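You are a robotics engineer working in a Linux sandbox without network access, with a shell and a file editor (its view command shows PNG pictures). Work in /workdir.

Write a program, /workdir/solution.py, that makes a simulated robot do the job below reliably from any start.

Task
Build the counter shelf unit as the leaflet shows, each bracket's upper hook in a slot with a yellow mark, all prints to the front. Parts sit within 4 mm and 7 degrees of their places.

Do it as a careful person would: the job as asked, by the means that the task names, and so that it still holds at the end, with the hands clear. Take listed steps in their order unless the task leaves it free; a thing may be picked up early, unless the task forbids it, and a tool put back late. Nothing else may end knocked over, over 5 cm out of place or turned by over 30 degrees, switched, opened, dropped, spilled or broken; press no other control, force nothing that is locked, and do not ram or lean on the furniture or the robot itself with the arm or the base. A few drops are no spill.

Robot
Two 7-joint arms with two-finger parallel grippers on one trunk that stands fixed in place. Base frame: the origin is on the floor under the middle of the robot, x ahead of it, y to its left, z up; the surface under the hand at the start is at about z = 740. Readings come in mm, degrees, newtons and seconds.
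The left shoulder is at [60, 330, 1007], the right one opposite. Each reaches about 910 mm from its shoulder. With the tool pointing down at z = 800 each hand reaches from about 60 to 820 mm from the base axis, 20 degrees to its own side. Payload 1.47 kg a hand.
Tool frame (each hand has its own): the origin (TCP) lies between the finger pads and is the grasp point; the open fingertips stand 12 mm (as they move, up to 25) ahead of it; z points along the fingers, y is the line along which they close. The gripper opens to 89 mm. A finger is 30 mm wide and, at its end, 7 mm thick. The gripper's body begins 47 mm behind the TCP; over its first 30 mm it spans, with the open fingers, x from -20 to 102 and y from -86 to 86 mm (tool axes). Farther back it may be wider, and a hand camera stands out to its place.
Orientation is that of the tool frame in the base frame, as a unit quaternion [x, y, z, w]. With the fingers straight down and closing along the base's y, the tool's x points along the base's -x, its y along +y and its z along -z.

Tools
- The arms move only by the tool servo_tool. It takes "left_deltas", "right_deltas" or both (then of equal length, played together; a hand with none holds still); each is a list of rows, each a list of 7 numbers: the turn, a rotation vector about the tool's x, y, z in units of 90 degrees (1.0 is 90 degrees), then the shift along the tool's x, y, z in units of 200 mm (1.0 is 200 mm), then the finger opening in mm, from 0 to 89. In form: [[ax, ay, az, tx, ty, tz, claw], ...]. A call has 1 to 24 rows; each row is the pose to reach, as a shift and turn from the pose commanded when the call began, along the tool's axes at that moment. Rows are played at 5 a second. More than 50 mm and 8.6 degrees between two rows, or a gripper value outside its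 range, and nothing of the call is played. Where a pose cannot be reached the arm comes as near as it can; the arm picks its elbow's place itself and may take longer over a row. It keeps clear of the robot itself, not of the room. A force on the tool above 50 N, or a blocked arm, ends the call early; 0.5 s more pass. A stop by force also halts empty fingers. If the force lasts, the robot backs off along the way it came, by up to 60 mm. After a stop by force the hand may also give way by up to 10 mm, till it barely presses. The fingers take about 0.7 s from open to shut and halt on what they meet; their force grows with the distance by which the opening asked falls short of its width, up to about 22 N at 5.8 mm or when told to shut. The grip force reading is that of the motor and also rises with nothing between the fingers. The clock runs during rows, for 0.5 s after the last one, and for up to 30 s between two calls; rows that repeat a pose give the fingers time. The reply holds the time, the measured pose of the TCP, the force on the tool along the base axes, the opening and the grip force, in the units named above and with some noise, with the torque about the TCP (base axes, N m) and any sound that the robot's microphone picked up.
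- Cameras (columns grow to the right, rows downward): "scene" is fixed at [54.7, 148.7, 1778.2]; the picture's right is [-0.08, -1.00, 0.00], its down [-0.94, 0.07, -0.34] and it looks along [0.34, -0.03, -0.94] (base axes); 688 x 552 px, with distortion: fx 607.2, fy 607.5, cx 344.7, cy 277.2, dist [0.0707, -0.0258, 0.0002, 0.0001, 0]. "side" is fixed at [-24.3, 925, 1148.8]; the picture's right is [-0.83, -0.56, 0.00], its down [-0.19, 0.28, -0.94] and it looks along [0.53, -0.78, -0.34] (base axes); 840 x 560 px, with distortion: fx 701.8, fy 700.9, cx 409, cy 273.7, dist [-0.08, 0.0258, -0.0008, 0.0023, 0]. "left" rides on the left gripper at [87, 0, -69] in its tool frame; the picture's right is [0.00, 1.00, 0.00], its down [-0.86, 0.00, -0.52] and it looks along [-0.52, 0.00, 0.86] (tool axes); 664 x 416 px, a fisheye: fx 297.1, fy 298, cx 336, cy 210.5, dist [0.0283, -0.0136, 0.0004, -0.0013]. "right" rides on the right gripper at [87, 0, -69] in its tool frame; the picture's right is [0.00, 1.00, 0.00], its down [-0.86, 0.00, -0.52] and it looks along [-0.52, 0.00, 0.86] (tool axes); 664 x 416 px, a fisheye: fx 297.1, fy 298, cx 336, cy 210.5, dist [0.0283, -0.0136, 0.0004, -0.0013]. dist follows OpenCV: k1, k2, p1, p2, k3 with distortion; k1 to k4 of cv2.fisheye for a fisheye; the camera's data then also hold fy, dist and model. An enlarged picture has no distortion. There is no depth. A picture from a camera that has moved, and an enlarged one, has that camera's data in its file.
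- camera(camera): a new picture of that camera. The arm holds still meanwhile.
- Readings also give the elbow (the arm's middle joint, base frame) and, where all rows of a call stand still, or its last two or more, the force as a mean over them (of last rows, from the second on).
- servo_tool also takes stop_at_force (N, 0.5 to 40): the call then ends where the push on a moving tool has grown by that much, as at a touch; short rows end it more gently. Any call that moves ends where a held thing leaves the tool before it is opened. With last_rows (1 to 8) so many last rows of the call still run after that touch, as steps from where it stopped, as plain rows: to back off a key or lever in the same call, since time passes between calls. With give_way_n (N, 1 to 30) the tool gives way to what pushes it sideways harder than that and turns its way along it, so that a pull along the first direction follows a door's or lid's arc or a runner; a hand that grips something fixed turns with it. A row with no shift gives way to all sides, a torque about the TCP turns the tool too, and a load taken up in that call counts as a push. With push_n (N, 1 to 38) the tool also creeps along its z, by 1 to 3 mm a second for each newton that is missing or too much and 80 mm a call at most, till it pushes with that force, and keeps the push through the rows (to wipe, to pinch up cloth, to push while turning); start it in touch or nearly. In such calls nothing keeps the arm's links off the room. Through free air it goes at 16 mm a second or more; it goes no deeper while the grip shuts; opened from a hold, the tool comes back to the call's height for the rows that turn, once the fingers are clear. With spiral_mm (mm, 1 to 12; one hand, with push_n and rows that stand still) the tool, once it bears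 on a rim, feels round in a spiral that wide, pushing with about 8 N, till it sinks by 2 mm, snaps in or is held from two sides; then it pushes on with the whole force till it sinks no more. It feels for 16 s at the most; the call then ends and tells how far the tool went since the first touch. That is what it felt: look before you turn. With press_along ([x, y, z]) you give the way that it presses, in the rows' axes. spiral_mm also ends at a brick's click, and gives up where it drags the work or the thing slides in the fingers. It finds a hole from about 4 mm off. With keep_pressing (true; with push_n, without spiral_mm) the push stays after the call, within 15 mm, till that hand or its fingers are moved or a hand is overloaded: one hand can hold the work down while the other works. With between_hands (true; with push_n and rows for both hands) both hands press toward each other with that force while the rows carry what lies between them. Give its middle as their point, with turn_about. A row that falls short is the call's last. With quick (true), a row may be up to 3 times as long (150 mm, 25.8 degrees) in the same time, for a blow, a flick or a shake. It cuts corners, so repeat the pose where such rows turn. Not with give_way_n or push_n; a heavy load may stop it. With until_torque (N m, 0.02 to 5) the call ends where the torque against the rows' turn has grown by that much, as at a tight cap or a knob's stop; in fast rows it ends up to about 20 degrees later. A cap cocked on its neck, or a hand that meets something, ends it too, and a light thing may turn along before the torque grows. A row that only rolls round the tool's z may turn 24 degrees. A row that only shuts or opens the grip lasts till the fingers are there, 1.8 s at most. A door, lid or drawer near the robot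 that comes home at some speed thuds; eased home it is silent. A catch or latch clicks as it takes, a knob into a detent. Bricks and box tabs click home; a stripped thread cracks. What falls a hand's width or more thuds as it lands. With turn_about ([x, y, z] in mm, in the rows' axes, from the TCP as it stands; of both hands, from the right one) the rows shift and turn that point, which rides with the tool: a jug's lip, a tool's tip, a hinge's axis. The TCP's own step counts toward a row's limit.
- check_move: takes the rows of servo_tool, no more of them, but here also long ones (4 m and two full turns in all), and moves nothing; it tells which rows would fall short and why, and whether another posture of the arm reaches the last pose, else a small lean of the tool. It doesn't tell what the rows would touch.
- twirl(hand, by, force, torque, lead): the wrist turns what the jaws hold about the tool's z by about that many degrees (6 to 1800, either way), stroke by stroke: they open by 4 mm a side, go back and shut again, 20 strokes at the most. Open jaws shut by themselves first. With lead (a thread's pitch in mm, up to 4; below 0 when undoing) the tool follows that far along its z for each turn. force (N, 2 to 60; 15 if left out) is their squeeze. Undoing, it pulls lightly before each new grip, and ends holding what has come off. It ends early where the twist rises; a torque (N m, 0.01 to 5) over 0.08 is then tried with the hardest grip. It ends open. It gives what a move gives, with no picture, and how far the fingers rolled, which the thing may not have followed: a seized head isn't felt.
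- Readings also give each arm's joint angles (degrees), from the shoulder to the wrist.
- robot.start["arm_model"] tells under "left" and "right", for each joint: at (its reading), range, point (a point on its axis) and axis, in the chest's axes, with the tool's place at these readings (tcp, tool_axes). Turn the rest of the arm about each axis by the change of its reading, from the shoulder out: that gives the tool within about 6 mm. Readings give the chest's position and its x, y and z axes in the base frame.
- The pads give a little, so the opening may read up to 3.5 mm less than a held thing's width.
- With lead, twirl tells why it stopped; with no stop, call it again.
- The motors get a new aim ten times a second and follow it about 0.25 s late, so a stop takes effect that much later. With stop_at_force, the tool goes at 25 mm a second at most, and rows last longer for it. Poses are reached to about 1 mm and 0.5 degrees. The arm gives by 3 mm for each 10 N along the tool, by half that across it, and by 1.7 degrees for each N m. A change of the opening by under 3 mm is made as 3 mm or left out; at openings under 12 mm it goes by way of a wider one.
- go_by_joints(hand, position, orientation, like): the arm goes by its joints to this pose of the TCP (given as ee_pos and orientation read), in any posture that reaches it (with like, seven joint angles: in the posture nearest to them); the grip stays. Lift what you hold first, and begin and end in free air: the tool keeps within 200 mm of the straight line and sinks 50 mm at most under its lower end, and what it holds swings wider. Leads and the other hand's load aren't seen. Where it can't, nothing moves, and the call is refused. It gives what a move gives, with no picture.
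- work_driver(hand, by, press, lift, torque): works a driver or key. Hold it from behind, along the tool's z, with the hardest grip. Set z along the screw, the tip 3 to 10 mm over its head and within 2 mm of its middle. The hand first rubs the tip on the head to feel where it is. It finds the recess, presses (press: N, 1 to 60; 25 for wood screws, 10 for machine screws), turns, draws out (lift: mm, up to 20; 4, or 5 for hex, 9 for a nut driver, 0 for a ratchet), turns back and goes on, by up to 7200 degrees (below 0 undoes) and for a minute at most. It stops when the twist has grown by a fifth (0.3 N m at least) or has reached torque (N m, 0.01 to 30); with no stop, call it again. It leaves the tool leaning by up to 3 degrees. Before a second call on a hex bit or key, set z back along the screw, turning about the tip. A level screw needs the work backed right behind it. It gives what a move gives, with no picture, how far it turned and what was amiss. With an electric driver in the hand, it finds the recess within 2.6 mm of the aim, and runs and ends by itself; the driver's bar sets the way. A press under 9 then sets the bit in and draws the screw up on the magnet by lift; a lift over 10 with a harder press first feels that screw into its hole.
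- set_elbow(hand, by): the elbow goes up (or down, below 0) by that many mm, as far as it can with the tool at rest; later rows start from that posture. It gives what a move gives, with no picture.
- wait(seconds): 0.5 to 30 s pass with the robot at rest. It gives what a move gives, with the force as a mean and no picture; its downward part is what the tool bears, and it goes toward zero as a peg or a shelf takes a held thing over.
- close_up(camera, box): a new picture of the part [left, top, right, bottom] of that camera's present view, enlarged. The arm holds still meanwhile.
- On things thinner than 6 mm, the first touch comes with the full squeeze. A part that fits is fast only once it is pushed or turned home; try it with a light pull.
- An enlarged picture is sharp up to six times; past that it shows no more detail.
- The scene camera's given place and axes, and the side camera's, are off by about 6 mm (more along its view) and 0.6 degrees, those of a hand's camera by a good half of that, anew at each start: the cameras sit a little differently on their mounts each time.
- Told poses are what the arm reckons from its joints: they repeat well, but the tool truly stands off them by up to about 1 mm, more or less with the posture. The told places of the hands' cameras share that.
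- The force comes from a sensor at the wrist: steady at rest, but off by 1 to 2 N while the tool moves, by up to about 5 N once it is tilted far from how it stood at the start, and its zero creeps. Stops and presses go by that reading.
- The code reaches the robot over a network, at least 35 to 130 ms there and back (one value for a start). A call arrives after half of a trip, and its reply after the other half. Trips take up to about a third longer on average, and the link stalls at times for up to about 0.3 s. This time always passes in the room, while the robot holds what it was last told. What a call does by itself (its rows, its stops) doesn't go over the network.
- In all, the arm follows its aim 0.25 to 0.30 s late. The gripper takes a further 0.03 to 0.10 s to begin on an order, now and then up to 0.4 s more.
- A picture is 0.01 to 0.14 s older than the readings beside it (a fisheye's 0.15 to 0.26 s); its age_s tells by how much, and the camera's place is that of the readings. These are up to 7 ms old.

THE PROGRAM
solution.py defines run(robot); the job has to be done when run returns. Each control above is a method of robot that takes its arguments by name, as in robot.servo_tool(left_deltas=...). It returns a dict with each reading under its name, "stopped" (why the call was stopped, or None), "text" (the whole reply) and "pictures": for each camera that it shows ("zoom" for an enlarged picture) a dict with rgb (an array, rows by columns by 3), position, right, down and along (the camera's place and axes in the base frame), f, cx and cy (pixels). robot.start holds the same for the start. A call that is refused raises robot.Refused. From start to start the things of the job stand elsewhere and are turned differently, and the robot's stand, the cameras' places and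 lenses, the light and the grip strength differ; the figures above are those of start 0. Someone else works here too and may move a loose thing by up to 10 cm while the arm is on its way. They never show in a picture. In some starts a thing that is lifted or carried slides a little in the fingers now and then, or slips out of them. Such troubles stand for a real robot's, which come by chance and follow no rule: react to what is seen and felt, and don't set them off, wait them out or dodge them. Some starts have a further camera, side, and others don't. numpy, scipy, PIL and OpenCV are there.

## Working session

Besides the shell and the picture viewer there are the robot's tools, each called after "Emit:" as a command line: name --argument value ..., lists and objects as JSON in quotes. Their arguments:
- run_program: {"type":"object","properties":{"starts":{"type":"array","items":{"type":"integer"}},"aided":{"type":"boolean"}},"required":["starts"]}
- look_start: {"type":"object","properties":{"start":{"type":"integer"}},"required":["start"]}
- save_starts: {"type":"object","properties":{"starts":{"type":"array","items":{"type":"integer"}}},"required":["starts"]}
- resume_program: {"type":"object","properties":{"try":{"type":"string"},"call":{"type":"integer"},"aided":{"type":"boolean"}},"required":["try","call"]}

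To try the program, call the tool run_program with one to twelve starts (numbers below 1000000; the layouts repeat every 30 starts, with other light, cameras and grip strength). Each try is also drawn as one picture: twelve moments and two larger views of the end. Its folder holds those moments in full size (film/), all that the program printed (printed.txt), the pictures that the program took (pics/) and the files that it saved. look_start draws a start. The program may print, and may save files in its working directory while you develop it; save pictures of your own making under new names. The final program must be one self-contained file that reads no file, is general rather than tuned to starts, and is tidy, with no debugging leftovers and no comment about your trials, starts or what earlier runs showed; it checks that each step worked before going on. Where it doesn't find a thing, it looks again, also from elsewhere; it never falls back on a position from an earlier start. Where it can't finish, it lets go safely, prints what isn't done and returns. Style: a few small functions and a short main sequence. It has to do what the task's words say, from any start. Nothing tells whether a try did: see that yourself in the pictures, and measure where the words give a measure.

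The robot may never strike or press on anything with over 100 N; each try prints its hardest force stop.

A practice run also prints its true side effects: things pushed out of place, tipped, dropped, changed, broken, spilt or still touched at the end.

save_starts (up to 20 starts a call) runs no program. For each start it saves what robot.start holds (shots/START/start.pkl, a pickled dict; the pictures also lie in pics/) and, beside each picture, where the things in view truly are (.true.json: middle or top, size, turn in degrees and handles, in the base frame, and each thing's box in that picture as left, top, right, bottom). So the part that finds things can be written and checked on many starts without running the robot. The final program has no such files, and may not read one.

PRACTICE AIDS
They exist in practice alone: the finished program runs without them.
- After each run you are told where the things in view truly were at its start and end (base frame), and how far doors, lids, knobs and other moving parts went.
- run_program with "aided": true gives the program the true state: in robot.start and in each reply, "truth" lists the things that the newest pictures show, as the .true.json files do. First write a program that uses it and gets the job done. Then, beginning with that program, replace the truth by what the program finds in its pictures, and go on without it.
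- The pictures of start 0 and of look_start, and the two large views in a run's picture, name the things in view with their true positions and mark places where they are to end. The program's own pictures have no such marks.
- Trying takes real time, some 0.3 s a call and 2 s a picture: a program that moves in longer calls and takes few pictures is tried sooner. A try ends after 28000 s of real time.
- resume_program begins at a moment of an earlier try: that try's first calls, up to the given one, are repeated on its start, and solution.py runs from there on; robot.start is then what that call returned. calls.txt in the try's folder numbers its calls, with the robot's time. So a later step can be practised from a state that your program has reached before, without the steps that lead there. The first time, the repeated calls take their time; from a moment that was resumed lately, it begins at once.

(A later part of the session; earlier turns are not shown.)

```bash
cd /workdir; cat src/c_fit.py src/d_hand.py
```

```text
# ---------------------------------------------------------------- pictures and edge fitting

class View:
    """A picture of a hand camera.  Blocks are the poses and boxes of whatever the hands put in its way."""

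    def __init__(self, picture, hand, tool, blocks):
        self.picture, self.hand, self.tool, self.blocks = picture, hand, tool, blocks

    def rgb(self):
        return cv2.GaussianBlur(self.picture["rgb"].astype(np.float32), (0, 0), 0.7)

    def camera(self, mount=None):
        """The camera's pose, corrected for how it really sits on the hand."""
        return self.tool @ CAMERA @ pose(*(self.hand.mount if mount is None else mount))

    def project(self, points, mount=None):
        return pixels(self.picture, apply(inv(self.camera(mount)), points))

    def sees(self, points, things):
        """Which points lie in the picture, hidden neither by the things nor by the hand."""
        camera = self.camera()
        local = apply(inv(camera), points)
        size = np.array(self.picture["rgb"].shape[1::-1])
        spots = pixels(self.picture, local)
        seen = (unit(local)[:, 2] > 0.48) & ((spots > 4) & (spots < size - 5)).all(1)
        for place, boxes in [(t.pose, t.shape.boxes) for t in things] + self.blocks:
            back = inv(place)
            seen[seen] = ~crosses(apply(back, camera[:3, 3]), apply(back, points[seen]), boxes)
        return seen

    def sample(self, image, spots):
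        spots = spots.astype(np.float32)
        return cv2.remap(image, spots[..., 0], spots[..., 1], cv2.INTER_LINEAR, None, cv2.BORDER_REPLICATE)


def pixels(lens, local):
    """Where points in the camera's own axes lie in its picture."""
    flat = local[..., :2] / np.maximum(local[..., 2:], 1e-3)
    if lens.get("model") == "fisheye":
        radius = norm(flat, axis=-1, keepdims=True) + 1e-9
        angle = np.arctan(radius)
        flat = flat / radius * angle * np.polyval([*lens["dist"][::-1], 1], angle ** 2)
    return flat * [lens["f"], lens.get("fy", lens["f"])] + [lens["cx"], lens["cy"]]


def crosses(eye, points, boxes):
    """Whether the line from the eye to each point passes through one of the boxes."""
    enter, leave = 0, 1
    for rays, low, high in zip((points - eye + 1e-9).T, (boxes[:, 0] + 0.15 - eye).T, (boxes[:, 1] - 0.15 - eye).T):
        low, high = low[:, None] / rays, high[:, None] / rays
        enter, leave = np.maximum(enter, np.minimum(low, high)), np.minimum(leave, np.maximum(low, high))
    return (enter < leave).any(0)


class Probe:
    """The edges that a picture shows across the visible edges of a thing's model."""

    def __init__(self, view, thing, others, spread):
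        ends = apply(thing.pose, thing.shape.edges)
        seen = view.sees(ends.mean(1), [thing, *others])
        span = np.diff(view.project(ends), axis=1)[:, 0]
        keep = np.flatnonzero(seen & (norm(span, axis=1) > 0.8))
        keep = keep[np.linspace(0, len(keep) - 1, min(len(keep), 500)).astype(int)]
        self.view, self.count, self.points = view, len(keep), thing.shape.edges[keep].mean(1)
        self.normals = unit(span[keep]) @ [[0, 1], [-1, 0]]
        self.spots = view.project(apply(thing.pose, self.points))
        self.slopes = np.stack([self.moved(thing.pose @ pose(*step)) for step in np.eye(6) * 0.1], 1) * 10
        if self.count:
            self.scale = np.median(norm(self.slopes[:, :3], axis=1))
            self.reach = int(np.clip(2.8 * norm(self.slopes * spread, axis=1).max(), 8, 150))
            self.find_edges(span[keep])

    def moved(self, place):
        """How far each model point moves across its edge, in pixels."""
        return ((self.view.project(apply(place, self.points)) - self.spots) * self.normals).sum(1)

    def find_edges(self, span):
        steps = np.arange(-self.reach - 2, self.reach + 3)[:, None]
        lines = self.spots[:, None] + steps * self.normals[:, None]
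        along = unit(span) * np.clip(norm(span, axis=1), 6, 16)[:, None]
        rgb = np.stack([self.view.sample(self.view.rgb, lines + k * along[:, None]) for k in np.linspace(-0.5, 0.5, 5)])
        change = rgb[:, :, 2:] - rgb[:, :, :-2]
        change = (norm(change.mean(0), axis=-1) - 0.5 * norm(change.std(0), axis=-1)).clip(0)
        before, here, after = change[:, :-2], change[:, 1:-1], change[:, 2:]
        contrast = here / (rgb.mean((0, 3))[:, 2:-2] + 30)
        peak = (here > before) & (here >= after) & (contrast > 0.012)
        self.strength = np.where(peak, contrast / (contrast + 0.08), 0).astype(np.float32)
        self.offset = steps[2:-2, 0] + np.where(peak, (after - before) / (2 * (2 * here - before - after) + 1e-9), 0)

    def score(self, steps, slack):
        """For each of many small steps of the thing, how well its edges then lie on the picture's."""
        width = max(0.8, slack * self.scale)
        near = self.strength.copy()
        for k in range(1, min(int(2.5 * width) + 1, self.reach)):
            faded = self.strength * np.exp(-0.5 * (k / width) ** 2)
            near[:, k:] = np.maximum(near[:, k:], faded[:, :-k])
            near[:, :-k] = np.maximum(near[:, :-k], faded[:, k:])
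        near -= 0.7 * cv2.blur(near, (int(10 * width) | 1, 1))
        columns = np.float32(self.slopes) @ np.float32(steps.T) + np.float32(self.reach)
        rows = np.repeat(np.arange(self.count, dtype=np.float32)[:, None], len(steps), 1)
        return np.float32(self.share) @ cv2.remap(near, columns, rows, cv2.INTER_NEAREST, None, cv2.BORDER_REPLICATE)

    def nearest(self, expected, slack):
        """The offset of the edge that best answers each model point, and its weight."""
        width = max(0.9, slack * self.scale)
        merit = self.strength * np.exp(-0.5 * ((self.offset - expected[:, None]) / width) ** 2)
        best = np.arange(self.count), merit.argmax(1)
        return self.offset[best], merit[best]


def weigh(probes, spread):
    """Share out the say among the model points: more to those that few others can stand in for."""
    slopes = np.vstack([p.slopes / p.scale for p in probes]) * spread
    leverage = (slopes @ inv(slopes.T @ slopes + 2 * np.eye(6)) * slopes).sum(1)
    shares = np.minimum(leverage, 0.2) + 2 / len(leverage)
    for p, share in zip(probes, np.split(shares / shares.sum(), np.cumsum([p.count for p in probes]))):
        p.share = share


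def search(probes, prior, spread):
    """The step of the thing, within about the spread of the prior step, that suits the pictures best."""
    slopes = np.vstack([p.slopes * spread / p.scale * np.sqrt(p.share)[:, None] for p in probes])
    _, sway, axes = np.linalg.svd(slopes, full_matrices=False)
    expected = axes @ (prior / spread)
    steps, slack = RANDOM.normal(size=(2000, 6)) + expected, max(0.25 * sway[0], 0.8)
    steps[:100] = 0
    while True:
        merit = sum(p.score(steps @ axes * spread, slack) for p in probes) - 0.004 * ((steps - expected) ** 2).sum(1)
        best = steps[np.argsort(-merit)[:50]]
        if slack < 0.2:
            return best[0] @ axes * spread
        dice = RANDOM.random((1000, 6))
        noise = np.where(dice < 0.08, 1.3, (dice < 0.4) * np.minimum(slack / (sway + 1e-6), 0.5))
        steps = np.vstack([best, np.repeat(best, 20, 0) + RANDOM.normal(size=(1000, 6)) * noise])
        slack *= 0.75


def settle(probes, prior, spread):
    """Least squares on the nearest edges; prior is the step that leads back to the expected state."""
    step = np.zeros(len(spread))
    for slack in (0.6, 0.5, 0.4, 0.3, 0.3, 0.3):
        matrix, right = np.diag(spread ** -2.0), prior / spread ** 2
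        for p in probes:
            offset, weight = p.nearest(p.slopes @ step, slack)
            weight = 0.15 * weight / (0.5 + 0.4 * p.scale) ** 2
            matrix, right = matrix + (p.slopes.T * weight) @ p.slopes, right + p.slopes.T @ (weight * offset)
        step = np.linalg.solve(matrix, right)
    return step


def fit(thing, views, others, spread):
    """A copy of the thing, moved onto its edges in the views, with the share of them that were found."""
    spread = np.maximum(np.array(spread, float), 1e-3)
    found = Thing(thing.kind, thing.pose)
    for method, reach in ((search, spread), (search, spread), (settle, spread.clip(0, 0.5)), (settle, spread.clip(0, 0.5))):
        probes = [p for p in (Probe(view, found, others, reach) for view in views) if p.count >= 6]
        if not probes:
            return found
        weigh(probes, spread)
        step = method(probes, vector(inv(found.pose) @ thing.pose), spread)
        found.pose = found.pose @ pose(*step)
    found.match = float(sum(p.nearest(p.slopes @ step, 0.4)[1] @ p.share for p in probes))
    return found


def locate(thing, views, others, spread):
    """Fit a thing where it is expected, or much farther off if the views clearly say so."""
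    near, far = (fit(thing, views, others, np.multiply(spread, k)) for k in (1, 5))
    return far if far.match > near.match + 0.06 else near


def calibrate(hand, base, views, others):
    """Fit the seat of a hand's camera together with the pose of the base, which lies level on the table."""
    level = pose(*base.pose[:2, 3], TABLE, rz=heading(base.pose[:2, 0]))
    points, state = apply(inv(base.pose), base.corners()), np.zeros(12)
    spread = np.array([10, 10, 1, 0.1, 0.1, 3, 3.5, 3.5, 4, 0.35, 0.35, 0.35])

    def misfit(state):
        corners = apply(level @ pose(*state[:6]), points)
        errors = [(view.project(corners, state[6:]) - spot) / view.picture["f"] / 0.004 for view, spot in zip(views, spots)]
        return np.r_[np.ravel([e / np.sqrt(1 + norm(e) / 2) for e in errors]), state / spread]

    base.pose = level
    for shift, turn, tries in ((12, 1.0, 3), (5, 0.7, 2), (2, 0.4, 1)):
        fits = [[fit(base, [view], others, (shift, shift, 0.4 * shift, 0.4, 0.4, turn)) for _ in range(tries)] for view in views]
        spots = [view.project(max(found, key=lambda t: t.match).corners()) for view, found in zip(views, fits)]
        state = least_squares(misfit, state).x
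        base.pose, hand.mount = level @ pose(*state[:6]), state[6:]

# ---------------------------------------------------------------- the hands

def tool_pose(position, camera_side, lean=0.0):
    """Fingers down, the camera toward a compass angle; lean swings the fingers toward the camera's side."""
    return pose(*position, rz=camera_side) @ pose(ry=-lean) @ pose(rx=180)


class Turn:
    """The way from one orientation to another: about the vertical, the short way plus whole turns."""

    def __init__(self, start, goal, turns=0):
        *_, z, w = Rotation.from_matrix(goal[:3, :3] @ start[:3, :3].T).as_quat()
        self.start, self.twist = start, wrapped(2 * np.degrees(np.arctan2(z, w))) + 360 * turns
        self.swing = vector(pose(rz=-self.twist) @ goal @ inv(start))[3:]
        self.angle = abs(self.twist) + norm(self.swing)

    def path(self, stops, step):
        """Poses along straight lines between stops, each a position and a share of the turn."""
        rows = []
        for a, b in zip(stops, stops[1:]):
            count = int(max(norm(b[:3] - a[:3]) / step, abs(b[3] - a[3]) * self.angle / 7.5)) + 1
            rows += list(np.linspace(a, b, count + 1)[1:])
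        rows = np.array(rows)
        turned = (Rotation.from_rotvec(rows[:, 3:] * [0, 0, self.twist], degrees=True)
                  * Rotation.from_rotvec(rows[:, 3:] * self.swing, degrees=True))
        path = np.tile(np.eye(4), (len(rows), 1, 1))
        path[:, :3, :3], path[:, :3, 3] = turned.as_matrix() @ self.start[:3, :3], rows[:, :3]
        return path


def glide(start, goal, step=45.0, turns=0):
    return Turn(start, goal, turns).path([np.r_[start[:3, 3], 0], np.r_[goal[:3, 3], 1]], step)


class Hand:
    """One arm with its gripper and camera."""

    def __init__(self, robot, name):
        self.robot, self.name = robot, name
        self.side = 1 if name == "left" else -1
        self.shoulder = np.add(robot.start["chest position"], robot.start["arm_model"][name]["point"][0])
        self.lens = robot.start["pictures"][name]
        self.mount, self.claw, self.load, self.grasp = np.zeros(6), 89.0, None, None
        self.home = tool_pose((400, self.side * 640, 1180), self.side * 40, 5)
        self.mate, self.shunned = None, []
        self.read(robot.start)

    def read(self, reply):
        reading = {key[len(self.name) + 1:]: value for key, value in reply.items() if key.startswith(self.name)}
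        self.pose = frame(reading["ee_pos"], Rotation.from_quat(reading["orientation"]).as_matrix().T)
        self.force, self.opening = np.array(reading["force"]), reading["opening"]
        self.joints, self.elbow, self.stopped = reading["joint angles"], reading["elbow"], reply["stopped"]
        if self.load and (self.opening < self.grasp.width / 2 or "left the tool" in (self.stopped or "")):
            kind, self.load = self.load.kind, None
            raise Lost(f"the {kind} slipped from the fingers")

    def posture(self, path):
        """For each pose, with the elbow up: wrist, elbow, stretch of the arm, bend and spin of the wrist."""
        path = np.reshape(path, (-1, 4, 4))
        along, up = path[:, :3, 2], np.array([0, 0, 1.0])
        heel = path[:, :3, 3] - 247 * along - self.shoulder
        forearm = unit(heel)
        for _ in range(3):
            out = unit(forearm - (forearm * along).sum(1, keepdims=True) * along)
            wrist = heel - 76 * out
            stretch, ahead = norm(wrist, axis=1, keepdims=True), unit(wrist)
            above = unit(up - ahead[:, 2:] * ahead)
            slope = np.arccos(np.clip((stretch ** 2 + 351 ** 2 - 298 ** 2) / (2 * 351 * stretch), -1, 1))
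            forearm = np.cos(slope + 0.22) * ahead - np.sin(slope + 0.22) * above
        elbow = wrist - 351 * (np.cos(slope) * ahead - np.sin(slope) * above)
        bend = np.degrees(np.arccos((forearm * along).sum(1).clip(-1, 1)))
        spin = np.degrees(np.arctan2((out * path[:, :3, 1]).sum(1), (out * path[:, :3, 0]).sum(1)))
        return wrist + self.shoulder, elbow + self.shoulder, stretch[:, 0], bend, spin

    def play(self, path, claw=None, **options):
        """Go through the poses; False if the robot stopped or fell short."""
        self.claw = self.claw if claw is None else claw
        for first in range(0, len(path), 24):
            steps = [vector(inv(self.pose) @ p) for p in path[first:first + 24]]
            rows = [[*(s[3:] / 90), *(s[:3] / 200), self.claw] for s in steps]
            self.read(self.robot.servo_tool(**{self.name + "_deltas": rows}, **options))
            short = vector(inv(self.pose) @ path[first:first + 24][-1])
            if self.stopped or norm(short[:3]) > 4 or norm(short[3:]) > 1:
                return False
        return True

    def move(self, goal, step=45.0, **options):
        return self.play(glide(self.pose, goal, step), **options)

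    def shift(self, by, step=45.0, **options):
        return self.move(pose(*by) @ self.pose, step, **options)

    def close_in(self, goal, point=(0, 0, 0), tolerance=0.3):
        """Correct the pose until a point in the tool's frame is where the goal puts it."""
        for attempt in range(7):
            off = apply(goal, point) - apply(self.pose, point)
            if attempt < 2 and norm(vector(inv(goal) @ self.pose)[3:]) > 0.4:
                self.move(goal)
            elif norm(off) > tolerance:
                self.shift(off)
            else:
                break
        if norm(apply(goal, point) - apply(self.pose, point)) > 3:
            raise Trouble("the arm cannot get there")

    def held(self):
        """What the hand holds, in the base frame."""
        return [Thing(self.load.kind, self.pose @ self.load.pose)] if self.load else []

    def grip(self, claw):
        self.play([self.pose] * 2, claw)

    def raise_elbow(self):
        _, elbow, _, _, spin = self.posture(self.pose)
        if elbow[0, 2] - self.elbow[2] > 35 and abs(spin[0]) < 155:
            self.read(self.robot.set_elbow(hand=self.name, by=float(elbow[0, 2] - self.elbow[2])))

    def rest(self):
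        self.read(self.robot.wait(seconds=0.5))

    def look(self, at=None):
        """A picture at rest: the whole view, or a close-up that takes in the given points."""
        self.rest()
        if at is None:
            picture = self.robot.camera(camera=self.name)["pictures"][self.name]
        else:
            size = np.array(self.lens["rgb"].shape[1::-1])
            spots = pixels(self.lens, apply(inv(self.pose @ CAMERA @ pose(*self.mount)), at))
            low, high = np.clip(spots.min(0) - 6, 0, size), np.clip(spots.max(0) + 6, 0, size)
            half = np.minimum(max(50, (high - low).max() / 2), size / 2)
            middle = np.clip((low + high) / 2, half, size - half)
            frame_box = [int(v) for v in (*(middle - half), *(middle + half))]
            picture = self.robot.close_up(camera=self.name, box=frame_box)["pictures"]["zoom"]
        return self.view(self.pose, picture)

    def view(self, tool, picture=None):
        """The view from a pose, past the hand's own fingers and load and past the other hand."""
        blocks = [(tool, finger_boxes(self.opening))] + ([(tool @ self.load.pose, self.load.shape.boxes)] if self.load else [])
        blocks.append((self.mate.pose, np.vstack([BODY, finger_boxes(self.mate.opening)])))
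        return View(picture or self.lens, self, tool, blocks)
```

```bash
cd /workdir; cat src/e_plan.py src/f_find.py
```

```text
# ---------------------------------------------------------------- keeping clear

def skin(boxes, spacing=9.0):
    """Points all over the faces of the boxes."""
    points = []
    for low, high in boxes:
        axes = [np.linspace(a, b, int((b - a) / spacing) + 2) for a, b in zip(low, high)]
        grid = np.stack(np.meshgrid(*axes), -1).reshape(-1, 3)
        points.append(grid[((grid == low) | (grid == high)).any(1)])
    return np.vstack(points)


LIMB = skin([box(42, 42, 42)], 14)


class Relief:
    """How high the things stand over each spot of the table, widened by a few margins."""

    MARGINS, CELL, CORNER = (3, 10, 24), 2.0, np.array([-100.0, -900.0])

    def __init__(self, things, area):
        """Outside the area, where nothing is known, things are taken to stand tall."""
        blocks = [apply(t.pose, list(itertools.product(*block.T))) for t in things for block in t.shape.boxes]
        heights, known = np.full((900, 650), TABLE, np.float32), np.zeros((900, 650), np.uint8)
        for corners in sorted(blocks, key=lambda c: c[:, 2].max()):
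            cv2.fillConvexPoly(heights, self.outline(corners), float(corners[:, 2].max()))
        cv2.fillConvexPoly(known, self.outline(area), 1)
        heights = np.maximum(heights, np.where(cv2.dilate(known, np.ones((61, 61))), TABLE, TABLE + 170).astype(np.float32))
        discs = [cv2.getStructuringElement(cv2.MORPH_ELLIPSE, (m | 1, m | 1)) for m in self.MARGINS]
        self.layers = np.stack([cv2.dilate(heights, disc) + m for disc, m in zip(discs, self.MARGINS)])

    def outline(self, points):
        return cv2.convexHull(np.rint((points[:, :2] - self.CORNER) / self.CELL).astype(np.int32))

    def crowding(self, points):
        """For each row of points, how many of the margins it breaks."""
        x, y = np.moveaxis(np.rint((points[..., :2] - self.CORNER) / self.CELL).astype(int), -1, 0)
        return (self.layers[:, y.clip(0, 899), x.clip(0, 649)] > points[..., 2]).any(-1).sum(0)


@functools.cache
def bare_hand(claw, spared):
    fingers = skin(finger_boxes(claw), 7)
    return np.vstack([skin(BODY), fingers[fingers[:, 2] < fingertip(claw) - spared]])


def hand_points(claw, load=None, tips=True):
    """The skin of a hand, with what it holds (a thing in the tool's frame)."""
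    points = bare_hand(claw, 4 if tips else 45)
    return points if load is None else np.vstack([points, apply(load.pose, skin(load.shape.boxes))])


def strain(hand, path):
    """How awkward the poses are for the arm: 0 easy, 1 just possible."""
    wrist, _, stretch, bend, _ = hand.posture(path)
    path = np.reshape(path, (-1, 4, 4))
    links = np.stack([wrist, *(path[:, :3, 3] - back * path[:, :3, 2] for back in (80, 247))])
    gap = norm(links[..., :2] - hand.shoulder[:2] * [1, -1], axis=-1).min(0)
    return np.max([(stretch - 560) / 78, (215 - stretch) / 50, (45 - bend) / 25, (bend - 130) / 25, (260 - gap) / 60, 0 * gap], 0)


def skeleton(hand, path):
    """For each pose, points along the arm from the shoulder to the fingers."""
    path = np.reshape(path, (-1, 4, 4))
    wrist, elbow = hand.posture(path)[:2]
    joints = np.stack([0 * wrist + hand.shoulder, elbow, wrist, path[:, :3, 3] - 247 * path[:, :3, 2], path[:, :3, 3]], 1)
    return np.concatenate([joints[:, 1:] + share * (joints[:, :-1] - joints[:, 1:]) for share in (0, 0.25, 0.5, 0.75)], 1)


def arm_gap(hand, path, mate_path):
    """For each pose, how near the arm comes to the other arm at any of that one's poses."""
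    return norm(skeleton(hand, path)[:, :, None] - skeleton(hand.mate, mate_path).reshape(-1, 3), axis=-1).min((1, 2))


def crowding(hand, path, points, relief):
    """How many margins the hand and the forearm break at each pose."""
    path = np.reshape(path, (-1, 4, 4))
    wrist, elbow = hand.posture(path)[:2]
    limb = np.concatenate([(wrist + k * (elbow - wrist))[:, None] + LIMB for k in (0, 0.2, 0.4)], 1)
    body = points @ path[:, :3, :3].transpose(0, 2, 1) + path[:, None, :3, 3]
    return relief.crowding(np.concatenate([body, limb], 1))


def winding(hand, path):
    """The wrist's spin along a path that starts where the hand is."""
    spin = np.unwrap(hand.posture([hand.pose, *path])[4], period=360)
    return spin + 360 * np.round((hand.side * hand.joints[6] - spin[0]) / 360)


def route(hand, goal, points, relief):
    """A short path to the goal that the arm can follow and that keeps clear of all things."""
    ends = np.r_[hand.pose[:3, 3], 0], np.r_[goal[:3, 3], 1]
    turn = min((Turn(hand.pose, goal, k) for k in (0, -1, 1)),
               key=lambda t: max(abs(winding(hand, t.path(ends, 45))[-1]), 185))
    limit = max(1.0, *strain(hand, [hand.pose, goal])) + 0.03
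    berth = min(220, *arm_gap(hand, [hand.pose, goal], hand.mate.pose)) - 5

    def cost(stops):
        path = turn.path([ends[0], *stops, ends[1]], 22)
        spin = np.abs(winding(hand, path))
        awkward = (strain(hand, path) - limit).clip(0).sum() + (spin - max(185, spin[0], spin[-1])).clip(0).sum() / 20
        awkward += (berth - arm_gap(hand, path, hand.mate.pose)).clip(0).sum() / 50
        broken = crowding(hand, path, points, relief)
        broken[0] = min(broken[0], 2)
        return 22 * len(path) + np.array([0, 40, 400, 1e4])[broken].sum() + (1e4 + 1e3 * awkward) * (awkward > 0)

    top = max(ends[0][2], ends[1][2])
    tries = [np.array([[*ends[0][:2], top + up, 0], [*ends[1][:2], top + up, 1]]) for up in (0, 40, 90, 160, 240)]
    tries = [np.linspace(*ends, 4)[1:3]] + tries
    ranked = sorted(((cost(stops), k) for k, stops in enumerate(tries)))
    for attempt in range(400):
        best = tries[ranked[0][1]]
        if ranked[0][0] < 22 * len(turn.path([ends[0], *best, ends[1]], 22)) + 100 + 5 * attempt:
            break
        stops = tries[ranked[RANDOM.integers(min(4, len(ranked)))][1]]
        stops = stops + RANDOM.normal(size=(2, 4)) * [1, 1, 0.6, 0.004] * RANDOM.choice([15, 50, 120])
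        tries.append(stops.clip([180, -620, TABLE, 0], [900, 640, 1300, 1]))
        ranked = sorted(ranked + [(cost(tries[-1]), len(tries) - 1)])
    if ranked[0][0] >= 1e4:
        raise Trouble("no free path")
    return turn.path([ends[0], *tries[ranked[0][1]], ends[1]], 45)

# ---------------------------------------------------------------- finding parts on the table

COUNTS = {"base": 1, "shelf": 2, "panel": 2, "fence": 3, "divider": 4, "bracket": 4, "header": 1, "upright": 2}
TINTS = {"base": (-1.5, 0, 1), "upright": (-1.5, 0, 0.7), "shelf": (-6, 0, 6.3), "header": (-2, 3, -1),
         "fence": (-1, 3, -2), "panel": (-1, 0, 2), "divider": (-2, 0, 2), "bracket": (1.5, -2.5, 1)}

# How parts rest: length and width of a level section, its heights over the table, the part's pose under its middle
STANCES = {
    "base": [(240, 18, [41], pose())],
    "upright": [(21, 21, [15, 44, 70, 100, 150, 200], pose())],
    "shelf": [(223, 92, [15], pose())],
    "fence": [(190, 3, [33], pose(z=6))],
    "panel": [(187, 3, [100], pose(z=6))],
    "divider": [(66, 3, [41], pose(z=4))],
    "bracket": [(82, 3, [44], pose(46.4, 0, 46))],
    "header": [(240, 4, [70], pose(z=4)), (240, 55, [15], pose(0, 44, 12, rx=90)), (240, 55, [15], pose(0, -44, 12, rx=-90))],
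}


class Atlas:
    """Survey pictures thrown onto level planes, where whatever has that height coincides in all of them."""

    CELL, HALF, MIDDLE = 3.0, 210, (530, 90)

    def __init__(self, views):
        self.views, self.planes = views, {}

    def tint(self, kind, height):
        """How much more of a part's colour each spot has than the table, up to 1.  Near, light views count most."""
        if height not in self.planes:
            steps = np.arange(-self.HALF, self.HALF) * self.CELL
            x, y = np.meshgrid(steps + self.MIDDLE[0], steps + self.MIDDLE[1])
            points, total, weights = np.dstack([x, y, np.full_like(x, TABLE + height)]), 0, 0.2
            for view in self.views:
                seen = view.sees(points[::4, ::4].reshape(-1, 3), []).reshape(self.HALF // 2, -1)
                seen = cv2.resize(cv2.erode(seen.astype(np.float32), None), x.shape)
                far = np.float32(norm(points - view.camera()[:3, 3], axis=-1))
                colours = np.float32(np.log(view.sample(view.rgb, view.project(points)) + 0.1 * np.median(view.rgb) + 2))
                colours -= np.median(colours[(seen > 0.9) & (x > 220) & (x < 850) & (y > -450) & (y < 520)], 0)
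                weight = seen * (0.1 + cv2.blur(np.float32(colours[..., 0] > -0.5), (31, 31))) ** 3 * (500 / far) ** 4
                total += weight * np.tanh(np.inner(np.float32([*TINTS.values()]), colours)).clip(-0.1)
                weights += weight
            self.planes[height] = dict(zip(TINTS, total / weights))
        return self.planes[height][kind]

    def guesses(self, kind, length, width, heights, count):
        """The frames on the table in which a rectangle of a part's colour stands out most, with scores."""
        tint = np.mean([self.tint(kind, height) for height in heights], 0)
        found = []
        for yaw in np.arange(0, 180, max(2, 500 // length)):
            turn = cv2.getRotationMatrix2D((self.HALF, self.HALF), float(yaw), 1)
            score = standing_out(cv2.warpAffine(tint, turn, tint.shape), round(length / self.CELL), round(width / self.CELL))
            for row, column in np.argwhere((score == cv2.dilate(score, np.ones((7, 7)))) & (score > 0.06)):
                place = pose(*self.MIDDLE, TABLE, rz=yaw)
                place[:3, 3] = apply(place, [(column - self.HALF) * self.CELL, (row - self.HALF) * self.CELL, 0])
                if 205 < place[0, 3] < 900 and -420 < place[1, 3] < 620:
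                    found.append((score[row, column], place))
        best = []
        for score, place in sorted(found, key=lambda f: -f[0]):
            if len(best) < count and all(np.any(np.abs(apply(inv(b), place[:3, 3])[:2]) > (length / 2 + 8, width / 2 + 12))
                                         for _, b in best):
                best.append((score, place))
        return best


def standing_out(image, length, width):
    """By how much a rectangle about each pixel exceeds its four borders."""
    third = cv2.blur(image, (length // 3 | 1, width | 1))
    thirds = [np.roll(third, k * (length // 3), 1) for k in (-1, 0, 1)]
    side, end = cv2.blur(image, (length | 1, 3)), cv2.blur(image, (3, width | 1))
    borders = [np.roll(side, s * (width // 2 + 3), 0) for s in SIDES] + [np.roll(end, s * (length // 2 + 3), 1) for s in SIDES]
    worst = np.max([np.minimum(*pair) for pair in itertools.combinations(borders, 2)] if width > 6 else borders, 0)
    return (np.mean(thirds, 0) + np.min(thirds, 0) - np.mean(borders, 0) - worst) / 2


RACK = Thing("rack", pose(z=TABLE))


def hiders(thing, things):
    """What may hide a thing that rests on the table: the others, and the rack of a standing plate."""
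    racked = thing.kind in ("fence", "panel", "divider", "bracket") and thing.pose[2, 2] > 0.9
    return [t for t in things if t is not thing and norm(t.middle() - thing.middle()) > 12] + ([RACK] if racked else [])


def resting_spread(thing, shift, turn):
    """How far off a resting thing may be, in its own axes."""
    upward = np.abs(thing.pose[2, :3]) > 0.8
    rise, lean = {"header": (5, 3), "panel": (0.7, (2.5, 0.3, 1)), "fence": (0.7, (1.5, 0.3, 1)),
                  "divider": (0.7, (1.5, 0.4, 1)), "bracket": (0.7, (1.5, 0.7, 1))}.get(thing.kind, (0.7, 0.3))
    return np.r_[np.where(upward, rise, shift), np.where(upward, turn, lean)]


def nearest_views(views, thing, count):
    points = apply(thing.pose, skin([thing.shape.bounds], 40))
    return sorted(views, key=lambda v: -v.sees(points, []).mean() ** 2 / norm(v.camera()[:3, 3] - thing.middle()))[:count]


def find_all(atlas, kind, count, known):
    """The best few things of a kind that lie clear of those already known."""
    found = []
    for length, width, heights, stance in STANCES[kind]:
        for score, place in atlas.guesses(kind, length, width, heights, count + 3):
            turns = {"upright": range(0, 360, 45), "base": (0, 180), "shelf": (0, 180), "bracket": (0, 180)}.get(kind, (0,))
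            if kind == "header" and width > 50:
                turns = 0, 180
            for turn in turns:
                guess = Thing(kind, place @ pose(rz=turn) @ stance)
                spread = resting_spread(guess, 4, 12 if kind == "upright" else 2)
                thing = fit(guess, nearest_views(atlas.views, guess, 5), hiders(guess, known), spread)
                found.append((thing.match + 0.5 * score, thing))
    chosen = []
    for merit, thing in sorted(found, key=lambda f: -f[0]):
        if merit > 0.48 and not any(overlap(thing, other) for other in known + chosen):
            chosen.append(thing)
    return chosen[:count]


def overlap(a, b):
    """Whether the middle of either thing lies within the other."""
    return any(np.all(np.abs(apply(inv(t.pose), u.middle()) - t.shape.bounds.mean(0)) < np.diff(t.shape.bounds, axis=0) / 2 + 8)
               for t, u in ((a, b), (b, a)))


def find_leaflet(views, base, known):
    seeds = [pose(base.middle()[0] + x, base.middle()[1] + y, TABLE, rz=-90) for x in (130, 180, 230) for y in (-70, 0, 70)]
    views = sorted(views, key=lambda v: norm(v.camera()[:3, 3] - seeds[4][:3, 3]))[:3]
    return max((fit(Thing("leaflet", seed), views, known, (25, 20, 1, 0.3, 0.3, 3)) for seed in seeds), key=lambda t: t.match)


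# The face that carries a print or marks: its points along the part, across it, and half the part's thickness
FACES = {"fence": (np.arange(-92, 92, 0.7), np.arange(18, 28.5, 0.7), 1.5),
         "header": (np.arange(-110, 110, 0.7), np.arange(25, 65, 0.7), 2.0),
         "upright": (np.arange(50, 225, 0.7), np.arange(-8, 8.1, 0.7), 10.0)}


def face_colours(thing, side, view, others):
    """The log colours of a thing's front (-1) or back (1) in a picture, and which of them show."""
    along, across, half = FACES[thing.kind]
    x, z = np.meshgrid(along, across)[::-1 if thing.kind == "upright" else 1]
    points = apply(thing.pose, np.dstack([x, np.full_like(x, side * half), z]))
    seen = view.sees(points.reshape(-1, 3), [thing, *others]).reshape(x.shape)
    facing = side * unit(view.camera()[:3, 3] - thing.middle()) @ thing.pose[:3, 1]
    colours = cv2.GaussianBlur(view.sample(view.rgb, view.project(points)), (0, 0), 1.3)
    return np.log(colours + 0.05 * np.median(view.rgb) + 2), seen & (facing > 0.2)


def pattern(thing, side, views, others):
    """How strongly a face is patterned; None if no picture shows it."""
    strengths = []
    for view in views:
        colours, seen = face_colours(thing, side, view, others)
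        if seen.mean() > 0.4:
            strengths.append(np.percentile(norm(colours - cv2.blur(colours, (35, 1)), axis=-1)[seen], 90))
    return np.mean(strengths) if strengths else None


def facing_front(thing, views, others):
    """Above zero if the pictures show the print or the marks on the thing's front, below if on its back."""
    if thing.kind not in FACES:
        return 0
    strengths = [(side, pattern(thing, side, views, others)) for side in SIDES]
    return sum(-side * np.clip(strength - 0.26, -0.15, 0.15) for side, strength in strengths if strength is not None)


def yellowness(post, view, others):
    """How yellow the front of an upright shows round each slot."""
    colours, seen = face_colours(post, -1, view, others)
    yellow = colours @ [0.5, 0.5, -1]
    yellow = (yellow - np.median(yellow)) * seen
    return np.array([np.percentile(yellow[:, np.abs(FACES["upright"][0] - z) < 9], 85) for z in SLOTS])
```

```bash
cd /workdir; cat src/g_bench.py src/h_grasp.py
```

```text
# ---------------------------------------------------------------- the bench

SURVEY = {"right": [(380, -300, 0), (610, -280, 0), (600, -30, 0), (380, -50, 0), (170, -170, 60)],
          "left": [(380, 460, 0), (610, 430, 0), (610, 170, 0), (380, 200, 0), (170, 130, -60)]}
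NEAR_EDGE = np.array([(0, -400, 0), (0, 400, 0)])
GAZES = np.array([pose(rz=side) @ pose(rx=roll) @ tool_pose((0, 0, 0), 0, lean)
                  for side in range(0, 360, 20) for lean in range(-40, 71, 10) for roll in (-30, -15, 0, 15, 30)])


class Bench:
    """The hands, and what is known of the things before them."""

    def __init__(self, robot):
        self.hands = [Hand(robot, "left"), Hand(robot, "right")]
        self.hands[0].mate, self.hands[1].mate = self.hands[::-1]
        self.loose, self.built, self.fixed = [], [], []
        self.area = apply(pose(550, 100), [(x, y, 0) for x in (-400, 400) for y in (-700, 700)])

    def things(self):
        return self.loose + self.built + self.fixed

    def holder(self):
        return next((hand for hand in self.hands if hand.load), None)

    def relief(self, *without):
        return Relief([t for t in self.things() if t not in without], self.area)

    def travel(self, hand, goal):
        """Bring a hand through free air to a pose, or as near as it gets."""
        for _ in range(2):
            arrived = hand.play(route(hand, goal, hand_points(hand.claw, hand.load), self.relief()))
            if hand.stopped:
                raise Trouble("the hand was stopped on its way")
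            hand.raise_elbow()
            if arrived:
                break

    def park(self, hand):
        if norm(hand.pose[:3, 3] - hand.home[:3, 3]) > 10:
            self.travel(hand, hand.home)

    def go(self, hand, goal):
        """Travel, with the other hand out of the way."""
        self.park(hand.mate)
        self.travel(hand, goal)

    def overview(self, shift=0.0):
        """Pictures of the whole table from above."""
        views = []
        for hand in self.hands[::-1]:
            for x, y, side in SURVEY[hand.name] if not hand.load else ():
                self.go(hand, tool_pose((x - abs(shift), y + shift, 1160), side, 25))
                views.append(hand.look())
        return views

    def gaze(self, hand, target, azimuth, slope, side=None, mate_path=None):
        """An easy pose whose camera sees a point from about the given direction, or None."""
        relief, points = self.relief(), hand_points(hand.claw, hand.load)
        for steeper, distance in sorted(itertools.product((0, 10, 20, 30), (280, 340, 410, 480)), key=lambda c: 8 * c[0] + c[1]):
            back = (pose(rz=azimuth) @ pose(ry=-min(slope + steeper, 88)))[:3, 0]
            sight = -back @ GAZES[:, :3, :3] @ CAMERA[:3, :3]
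            framed = (np.abs(sight[:, 0]) < 0.45) & (sight[:, 1] > -0.4) & (sight[:, 1] < 0.03) & (sight[:, 2] > 0)
            poses, sight = GAZES[framed], sight[framed]
            poses[:, :3, 3] = target + distance * back - poses[:, :3, :3] @ CAMERA[:3, 3]
            turn, effort = poses[:, :3, 0] @ (hand.pose if side is None else pose(rz=side))[:3, 0], strain(hand, poses)
            cost = 2 * effort + (3 if side is not None else 0.5) * (1 - turn) + poses[:, 2, 2] - 6 * sight[:, 2]
            good = (effort < 0.8) & (np.abs(hand.posture(poses)[4]) < 160)
            good &= arm_gap(hand, poses, hand.mate.home if mate_path is None else mate_path) > 240
            best = poses[good][np.argsort(cost[good])[:25]]
            best = best[crowding(hand, best, points, relief) == 0] if len(best) else best
            if len(best):
                return best[0]
        return None

    def close_ups(self, hand, thing, azimuths, slope=50):
        views = []
        for azimuth in azimuths:
            goal = self.gaze(hand, thing.middle(), azimuth, slope)
            if goal is not None:
                self.go(hand, goal)
                views.append(hand.look(thing.corners()))
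        return views

    def peer(self, hand, thing, focus):
        """Close-ups of a thing near some points, from either side of where the hand is, without turning it."""
        start, relief, points = hand.pose, self.relief(), hand_points(hand.claw, hand.load)
        axes = pose(rz=heading(start[:3, 1]) + 90)[:3, :3]
        edges = apply(thing.pose, thing.shape.edges.mean(1))
        edges = edges[np.all((edges > focus.min(0) - 1) & (edges < focus.max(0) + 1), 1)][::3]

        def merit(tool):
            view = hand.view(tool)
            seen = view.sees(edges, [thing, *hiders(thing, self.things())]).mean()
            return seen / norm(view.camera()[:3, 3] - focus.mean(0)) / (1 + norm(tool[:3, 3] - start[:3, 3]) / 300)

        views = []
        for side in SIDES:
            shifts = itertools.product((-130, -65, 0, 65), (45 * side, 80 * side), (0, 40, 90))
            poses = np.array([pose(*axes @ shift) @ start for shift in shifts])
            poses = poses[(strain(hand, poses) < 1) & (crowding(hand, poses, points, relief) <= 1)]
            if len(poses):
                self.travel(hand, max(poses, key=merit))
                views.append(hand.look(focus))
        self.travel(hand, start)
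        return views

    def post_watcher(self, hand, path):
        """Bring the other hand to where it sees, from the side of one finger, what a hand holds along a path."""
        watcher, loads = hand.mate, [Thing(hand.load.kind, tool @ hand.load.pose) for tool in path]
        target = np.mean([load.middle() for load in loads], 0)

        def merit(tool):
            view = watcher.view(tool)
            seen = [view.sees(apply(load.pose, load.shape.edges[::5, 0]), [load, *self.things()]).mean() for load in loads]
            ray = view.camera()[:3, 3] - target
            return np.mean(seen) * (0.3 + abs(unit(ray) @ hand.pose[:3, 1])) / np.sqrt(norm(ray))

        azimuths = heading(hand.pose[:3, 1]) + np.array([-65, -45, -22, 0, 22, 45, 65])
        poses = [self.gaze(watcher, target, azimuth, 30, mate_path=path) for azimuth in (*azimuths, *azimuths + 180)]
        poses = [tool for tool in poses if tool is not None]
        if poses:
            self.travel(watcher, max(poses, key=merit))

    def nearest_hand(self, thing):
        """The left hand, unless the thing is well over on the right."""
        return min(self.hands, key=lambda h: norm(thing.middle() - h.shoulder) - 60 * h.side)


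def find_base(bench, atlas):
    """Find the base, and with it whatever has been built on it."""
    if bench.built:
        base = bench.built[0]
        found = fit(base, nearest_views(atlas.views, base, 5), bench.built[1:], resting_spread(base, 4, 2))
        if found.match > FOUND and norm(found.middle() - base.middle()) < 4:
            return
    for found in find_all(atlas, "base", 1, []):
        bench.built = bench.built or [found]
        move = found.pose @ inv(bench.built[0].pose)
        for thing in bench.built:
            thing.pose = move @ thing.pose
    if not bench.built:
        raise Lost("the base is not to be seen")


def count_parts(bench, views):
    """Find the parts that are neither built in nor held."""
    atlas, found = Atlas(views), []
    find_base(bench, atlas)
    for kind, count in COUNTS.items():
        count -= sum(t.kind == kind for t in bench.built + [hand.load for hand in bench.hands if hand.load])
        found += find_all(atlas, kind, count, bench.built + found) if count else []
    bench.loose = found
    if len(bench.built) == 1:
        bench.fixed = [find_leaflet(views, bench.built[0], bench.built + found)]
    bench.area = np.vstack([t.corners() for t in bench.built + found] + [bench.area if len(bench.built) > 1 else NEAR_EDGE])


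def seat_camera(bench, hand, views):
    """Learn how a camera sits on its hand by looking at the base from all round."""
    base = Thing("base", bench.built[0].pose)
    views = [view for view in views if view.hand is hand and view.sees(base.corners(), []).all()]
    away = heading(base.middle() - hand.shoulder)
    for spin, azimuth in ((-130, -150), (-45, -100), (45, 100), (130, 150)):
        goal = bench.gaze(hand, base.middle(), away + azimuth, 65, away + spin)
        if goal is not None:
            bench.go(hand, goal)
            views.append(hand.look(base.corners()))
    calibrate(hand, base, views, bench.loose)
    bench.built[0].pose = base.pose


def take_stock(bench):
    """Find the base, the leaflet and every part."""
    for hand in bench.hands:
        hand.shift((0, 0, 1130 - hand.pose[2, 3]))
    views = bench.overview()
    count_parts(bench, views)
    for hand in bench.hands:
        seat_camera(bench, hand, views)
    count_parts(bench, views)

# ---------------------------------------------------------------- grasps and seats

class Grasp:
    """Fingers that straddle a part from a point on its border, their lowest corner that deep."""

    def __init__(self, border, depth, side, lean, width, play, cost=0.0):
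        tip = border @ tool_pose((0, 0, 15 * abs(np.sin(np.radians(lean))) - depth), side, lean)
        self.pose, self.depth, self.width = tip @ pose(z=-fingertip(width)), depth, width
        self.claw, self.cost = min(width + play, 89.0), cost + abs(lean) / 25


def grasps_from_above(kind):
    """The grasps with which a part can be set into its place."""
    top = SHAPES[kind].bounds[1, 2]
    if kind == "upright":
        return [Grasp(pose(z=top), 48, side, lean, 34 if side % 180 else 20, 26, 0.5 * bool(side % 180))
                for side in (0, 90, 180, 270) for lean in range(-30, 61, 10)]
    if kind == "shelf":
        return [Grasp(pose(0, y, 30), 14, side, lean, 80, 9, -y / 20)
                for y in (0, -8, -15) for side in (90, 270) for lean in range(-20, 21, 5)]
    depths, middle, shifts, steepest = {
        "fence": ([13], 0, (0, 20), 20), "divider": ([19], 0, (0, 10), 40), "bracket": ([20], -48, (0, 12), 40),
        "panel": ([38, 29, 20, 14], 0, (0, 20, 40, 55), 35), "header": ([38], 0, (0, 20, 40), 40)}[kind]
    return [Grasp(pose(middle + x, 0, top), depth, side, lean, 4 if kind == "header" else 3, 13 if depths[0] < 25 else 20,
                  abs(x) / 25 + (depths[0] - depth) / 6)
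            for depth in depths for x in {*shifts, *np.negative(shifts)} for side in (0, 180)
            for lean in range(-steepest, steepest + 1, 5)]


class Seat:
    """A part's place: a pose over one carrier or between two.

    The way in lists x, y, z and cant from that pose: where the hand waits, the mouth, any corners, and home."""

    def __init__(self, name, carriers, offset, way, height=0.0):
        self.name, self.kind, self.carriers, self.offset, self.height = name, name.split()[-1], carriers, offset, height
        self.way, self.part = np.array(way, float), None

    def pose(self):
        points = [apply(t.pose, (0, 0, self.height)) for t in self.carriers]
        along = points[1] - points[0] if len(points) > 1 else self.carriers[0].pose[:3, 0]
        return pose(*np.mean(points, 0), rz=heading(along)) @ self.offset

    def turns(self):
        return (0, 180) if self.kind in ("panel", "divider") else (0,)

    def tool(self, load, stop, turn):
        """The tool's pose that brings a load, given in the tool's frame, to a stop on the way."""
        return self.pose() @ pose(*stop[:3], ry=stop[3]) @ pose(rz=turn) @ inv(load)

    def reached(self, hand):
        """The shift from the seat at which the hand holds its load."""
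        return apply(inv(self.pose()), hand.held()[0].pose[:3, 3])

    def nudge(self, hand, by, step, force):
        """Shift the load along the seat's axes; False if it meets something."""
        return hand.shift(self.pose()[:3, :3] @ by, step, stop_at_force=force)

    def focus(self, carrier):
        """The corners of the space in which the part meets a carrier."""
        if carrier.kind == "upright":
            return apply(carrier.pose, list(itertools.product((-25, 25), (-25, 25), (self.height - 50, self.height + 15))))
        (x0, y0, _), (x1, y1, _) = SHAPES[self.kind].bounds
        return apply(self.pose(), list(itertools.product((x0 - 25, x1 + 25), (y0 - 25, y1 + 25), (-5, 45))))


def burden(hand, poses, claw, relief):
    """The cost of holding the hand at these poses; infinite if it cannot."""
    effort, spin = strain(hand, poses).max(), np.abs(hand.posture(poses)[4]).max()
    if effort > 1:
        return np.inf
    broken = crowding(hand, poses, hand_points(claw, tips=False), relief).max()
    tips = crowding(hand, poses, hand_points(claw), relief).max()
    shun = sum(5 * np.exp(-norm(vector(inv(bad) @ poses[0]) / [90, 90, 90, 20, 20, 20]) ** 2) for bad in hand.shunned)
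    return np.inf if tips == 3 else 3 * effort ** 3 + (0, 0.2, 1.5, 9)[broken] + max(0, spin - 150) / 30 + shun


def taking_cost(hand, part, grasp, relief):
    tool = part.pose @ grasp.pose
    return burden(hand, [pose(z=up) @ tool for up in (0, 30, 70)], grasp.claw, relief)


def setting_cost(hand, seat, grasp, relief):
    """The cost of the better way round for setting a part into its seat, and that turn."""
    def cost(turn):
        stops = (0, 0, 0, 0), *seat.way[:-1], (0, 0, 45, 0)
        return burden(hand, [seat.tool(inv(grasp.pose), stop, turn) for stop in stops], grasp.claw, relief)

    return min((cost(turn), turn) for turn in seat.turns())


def direct_plan(bench, parts, seat):
    """The cheapest part, hand, grasp and turn that serve both for taking and for setting."""
    relief, plans = bench.relief(), []
    settings = [(hand, grasp, *setting_cost(hand, seat, grasp, relief))
                for hand in bench.hands for grasp in grasps_from_above(seat.kind)]
    for part in parts:
        relief = bench.relief(part)
        for hand, grasp, cost, turn in settings:
            if cost < np.inf:
                plans.append((cost + grasp.cost + taking_cost(hand, part, grasp, relief), part, hand, grasp, turn))
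    return min(plans, key=lambda plan: plan[0], default=(np.inf,))
```

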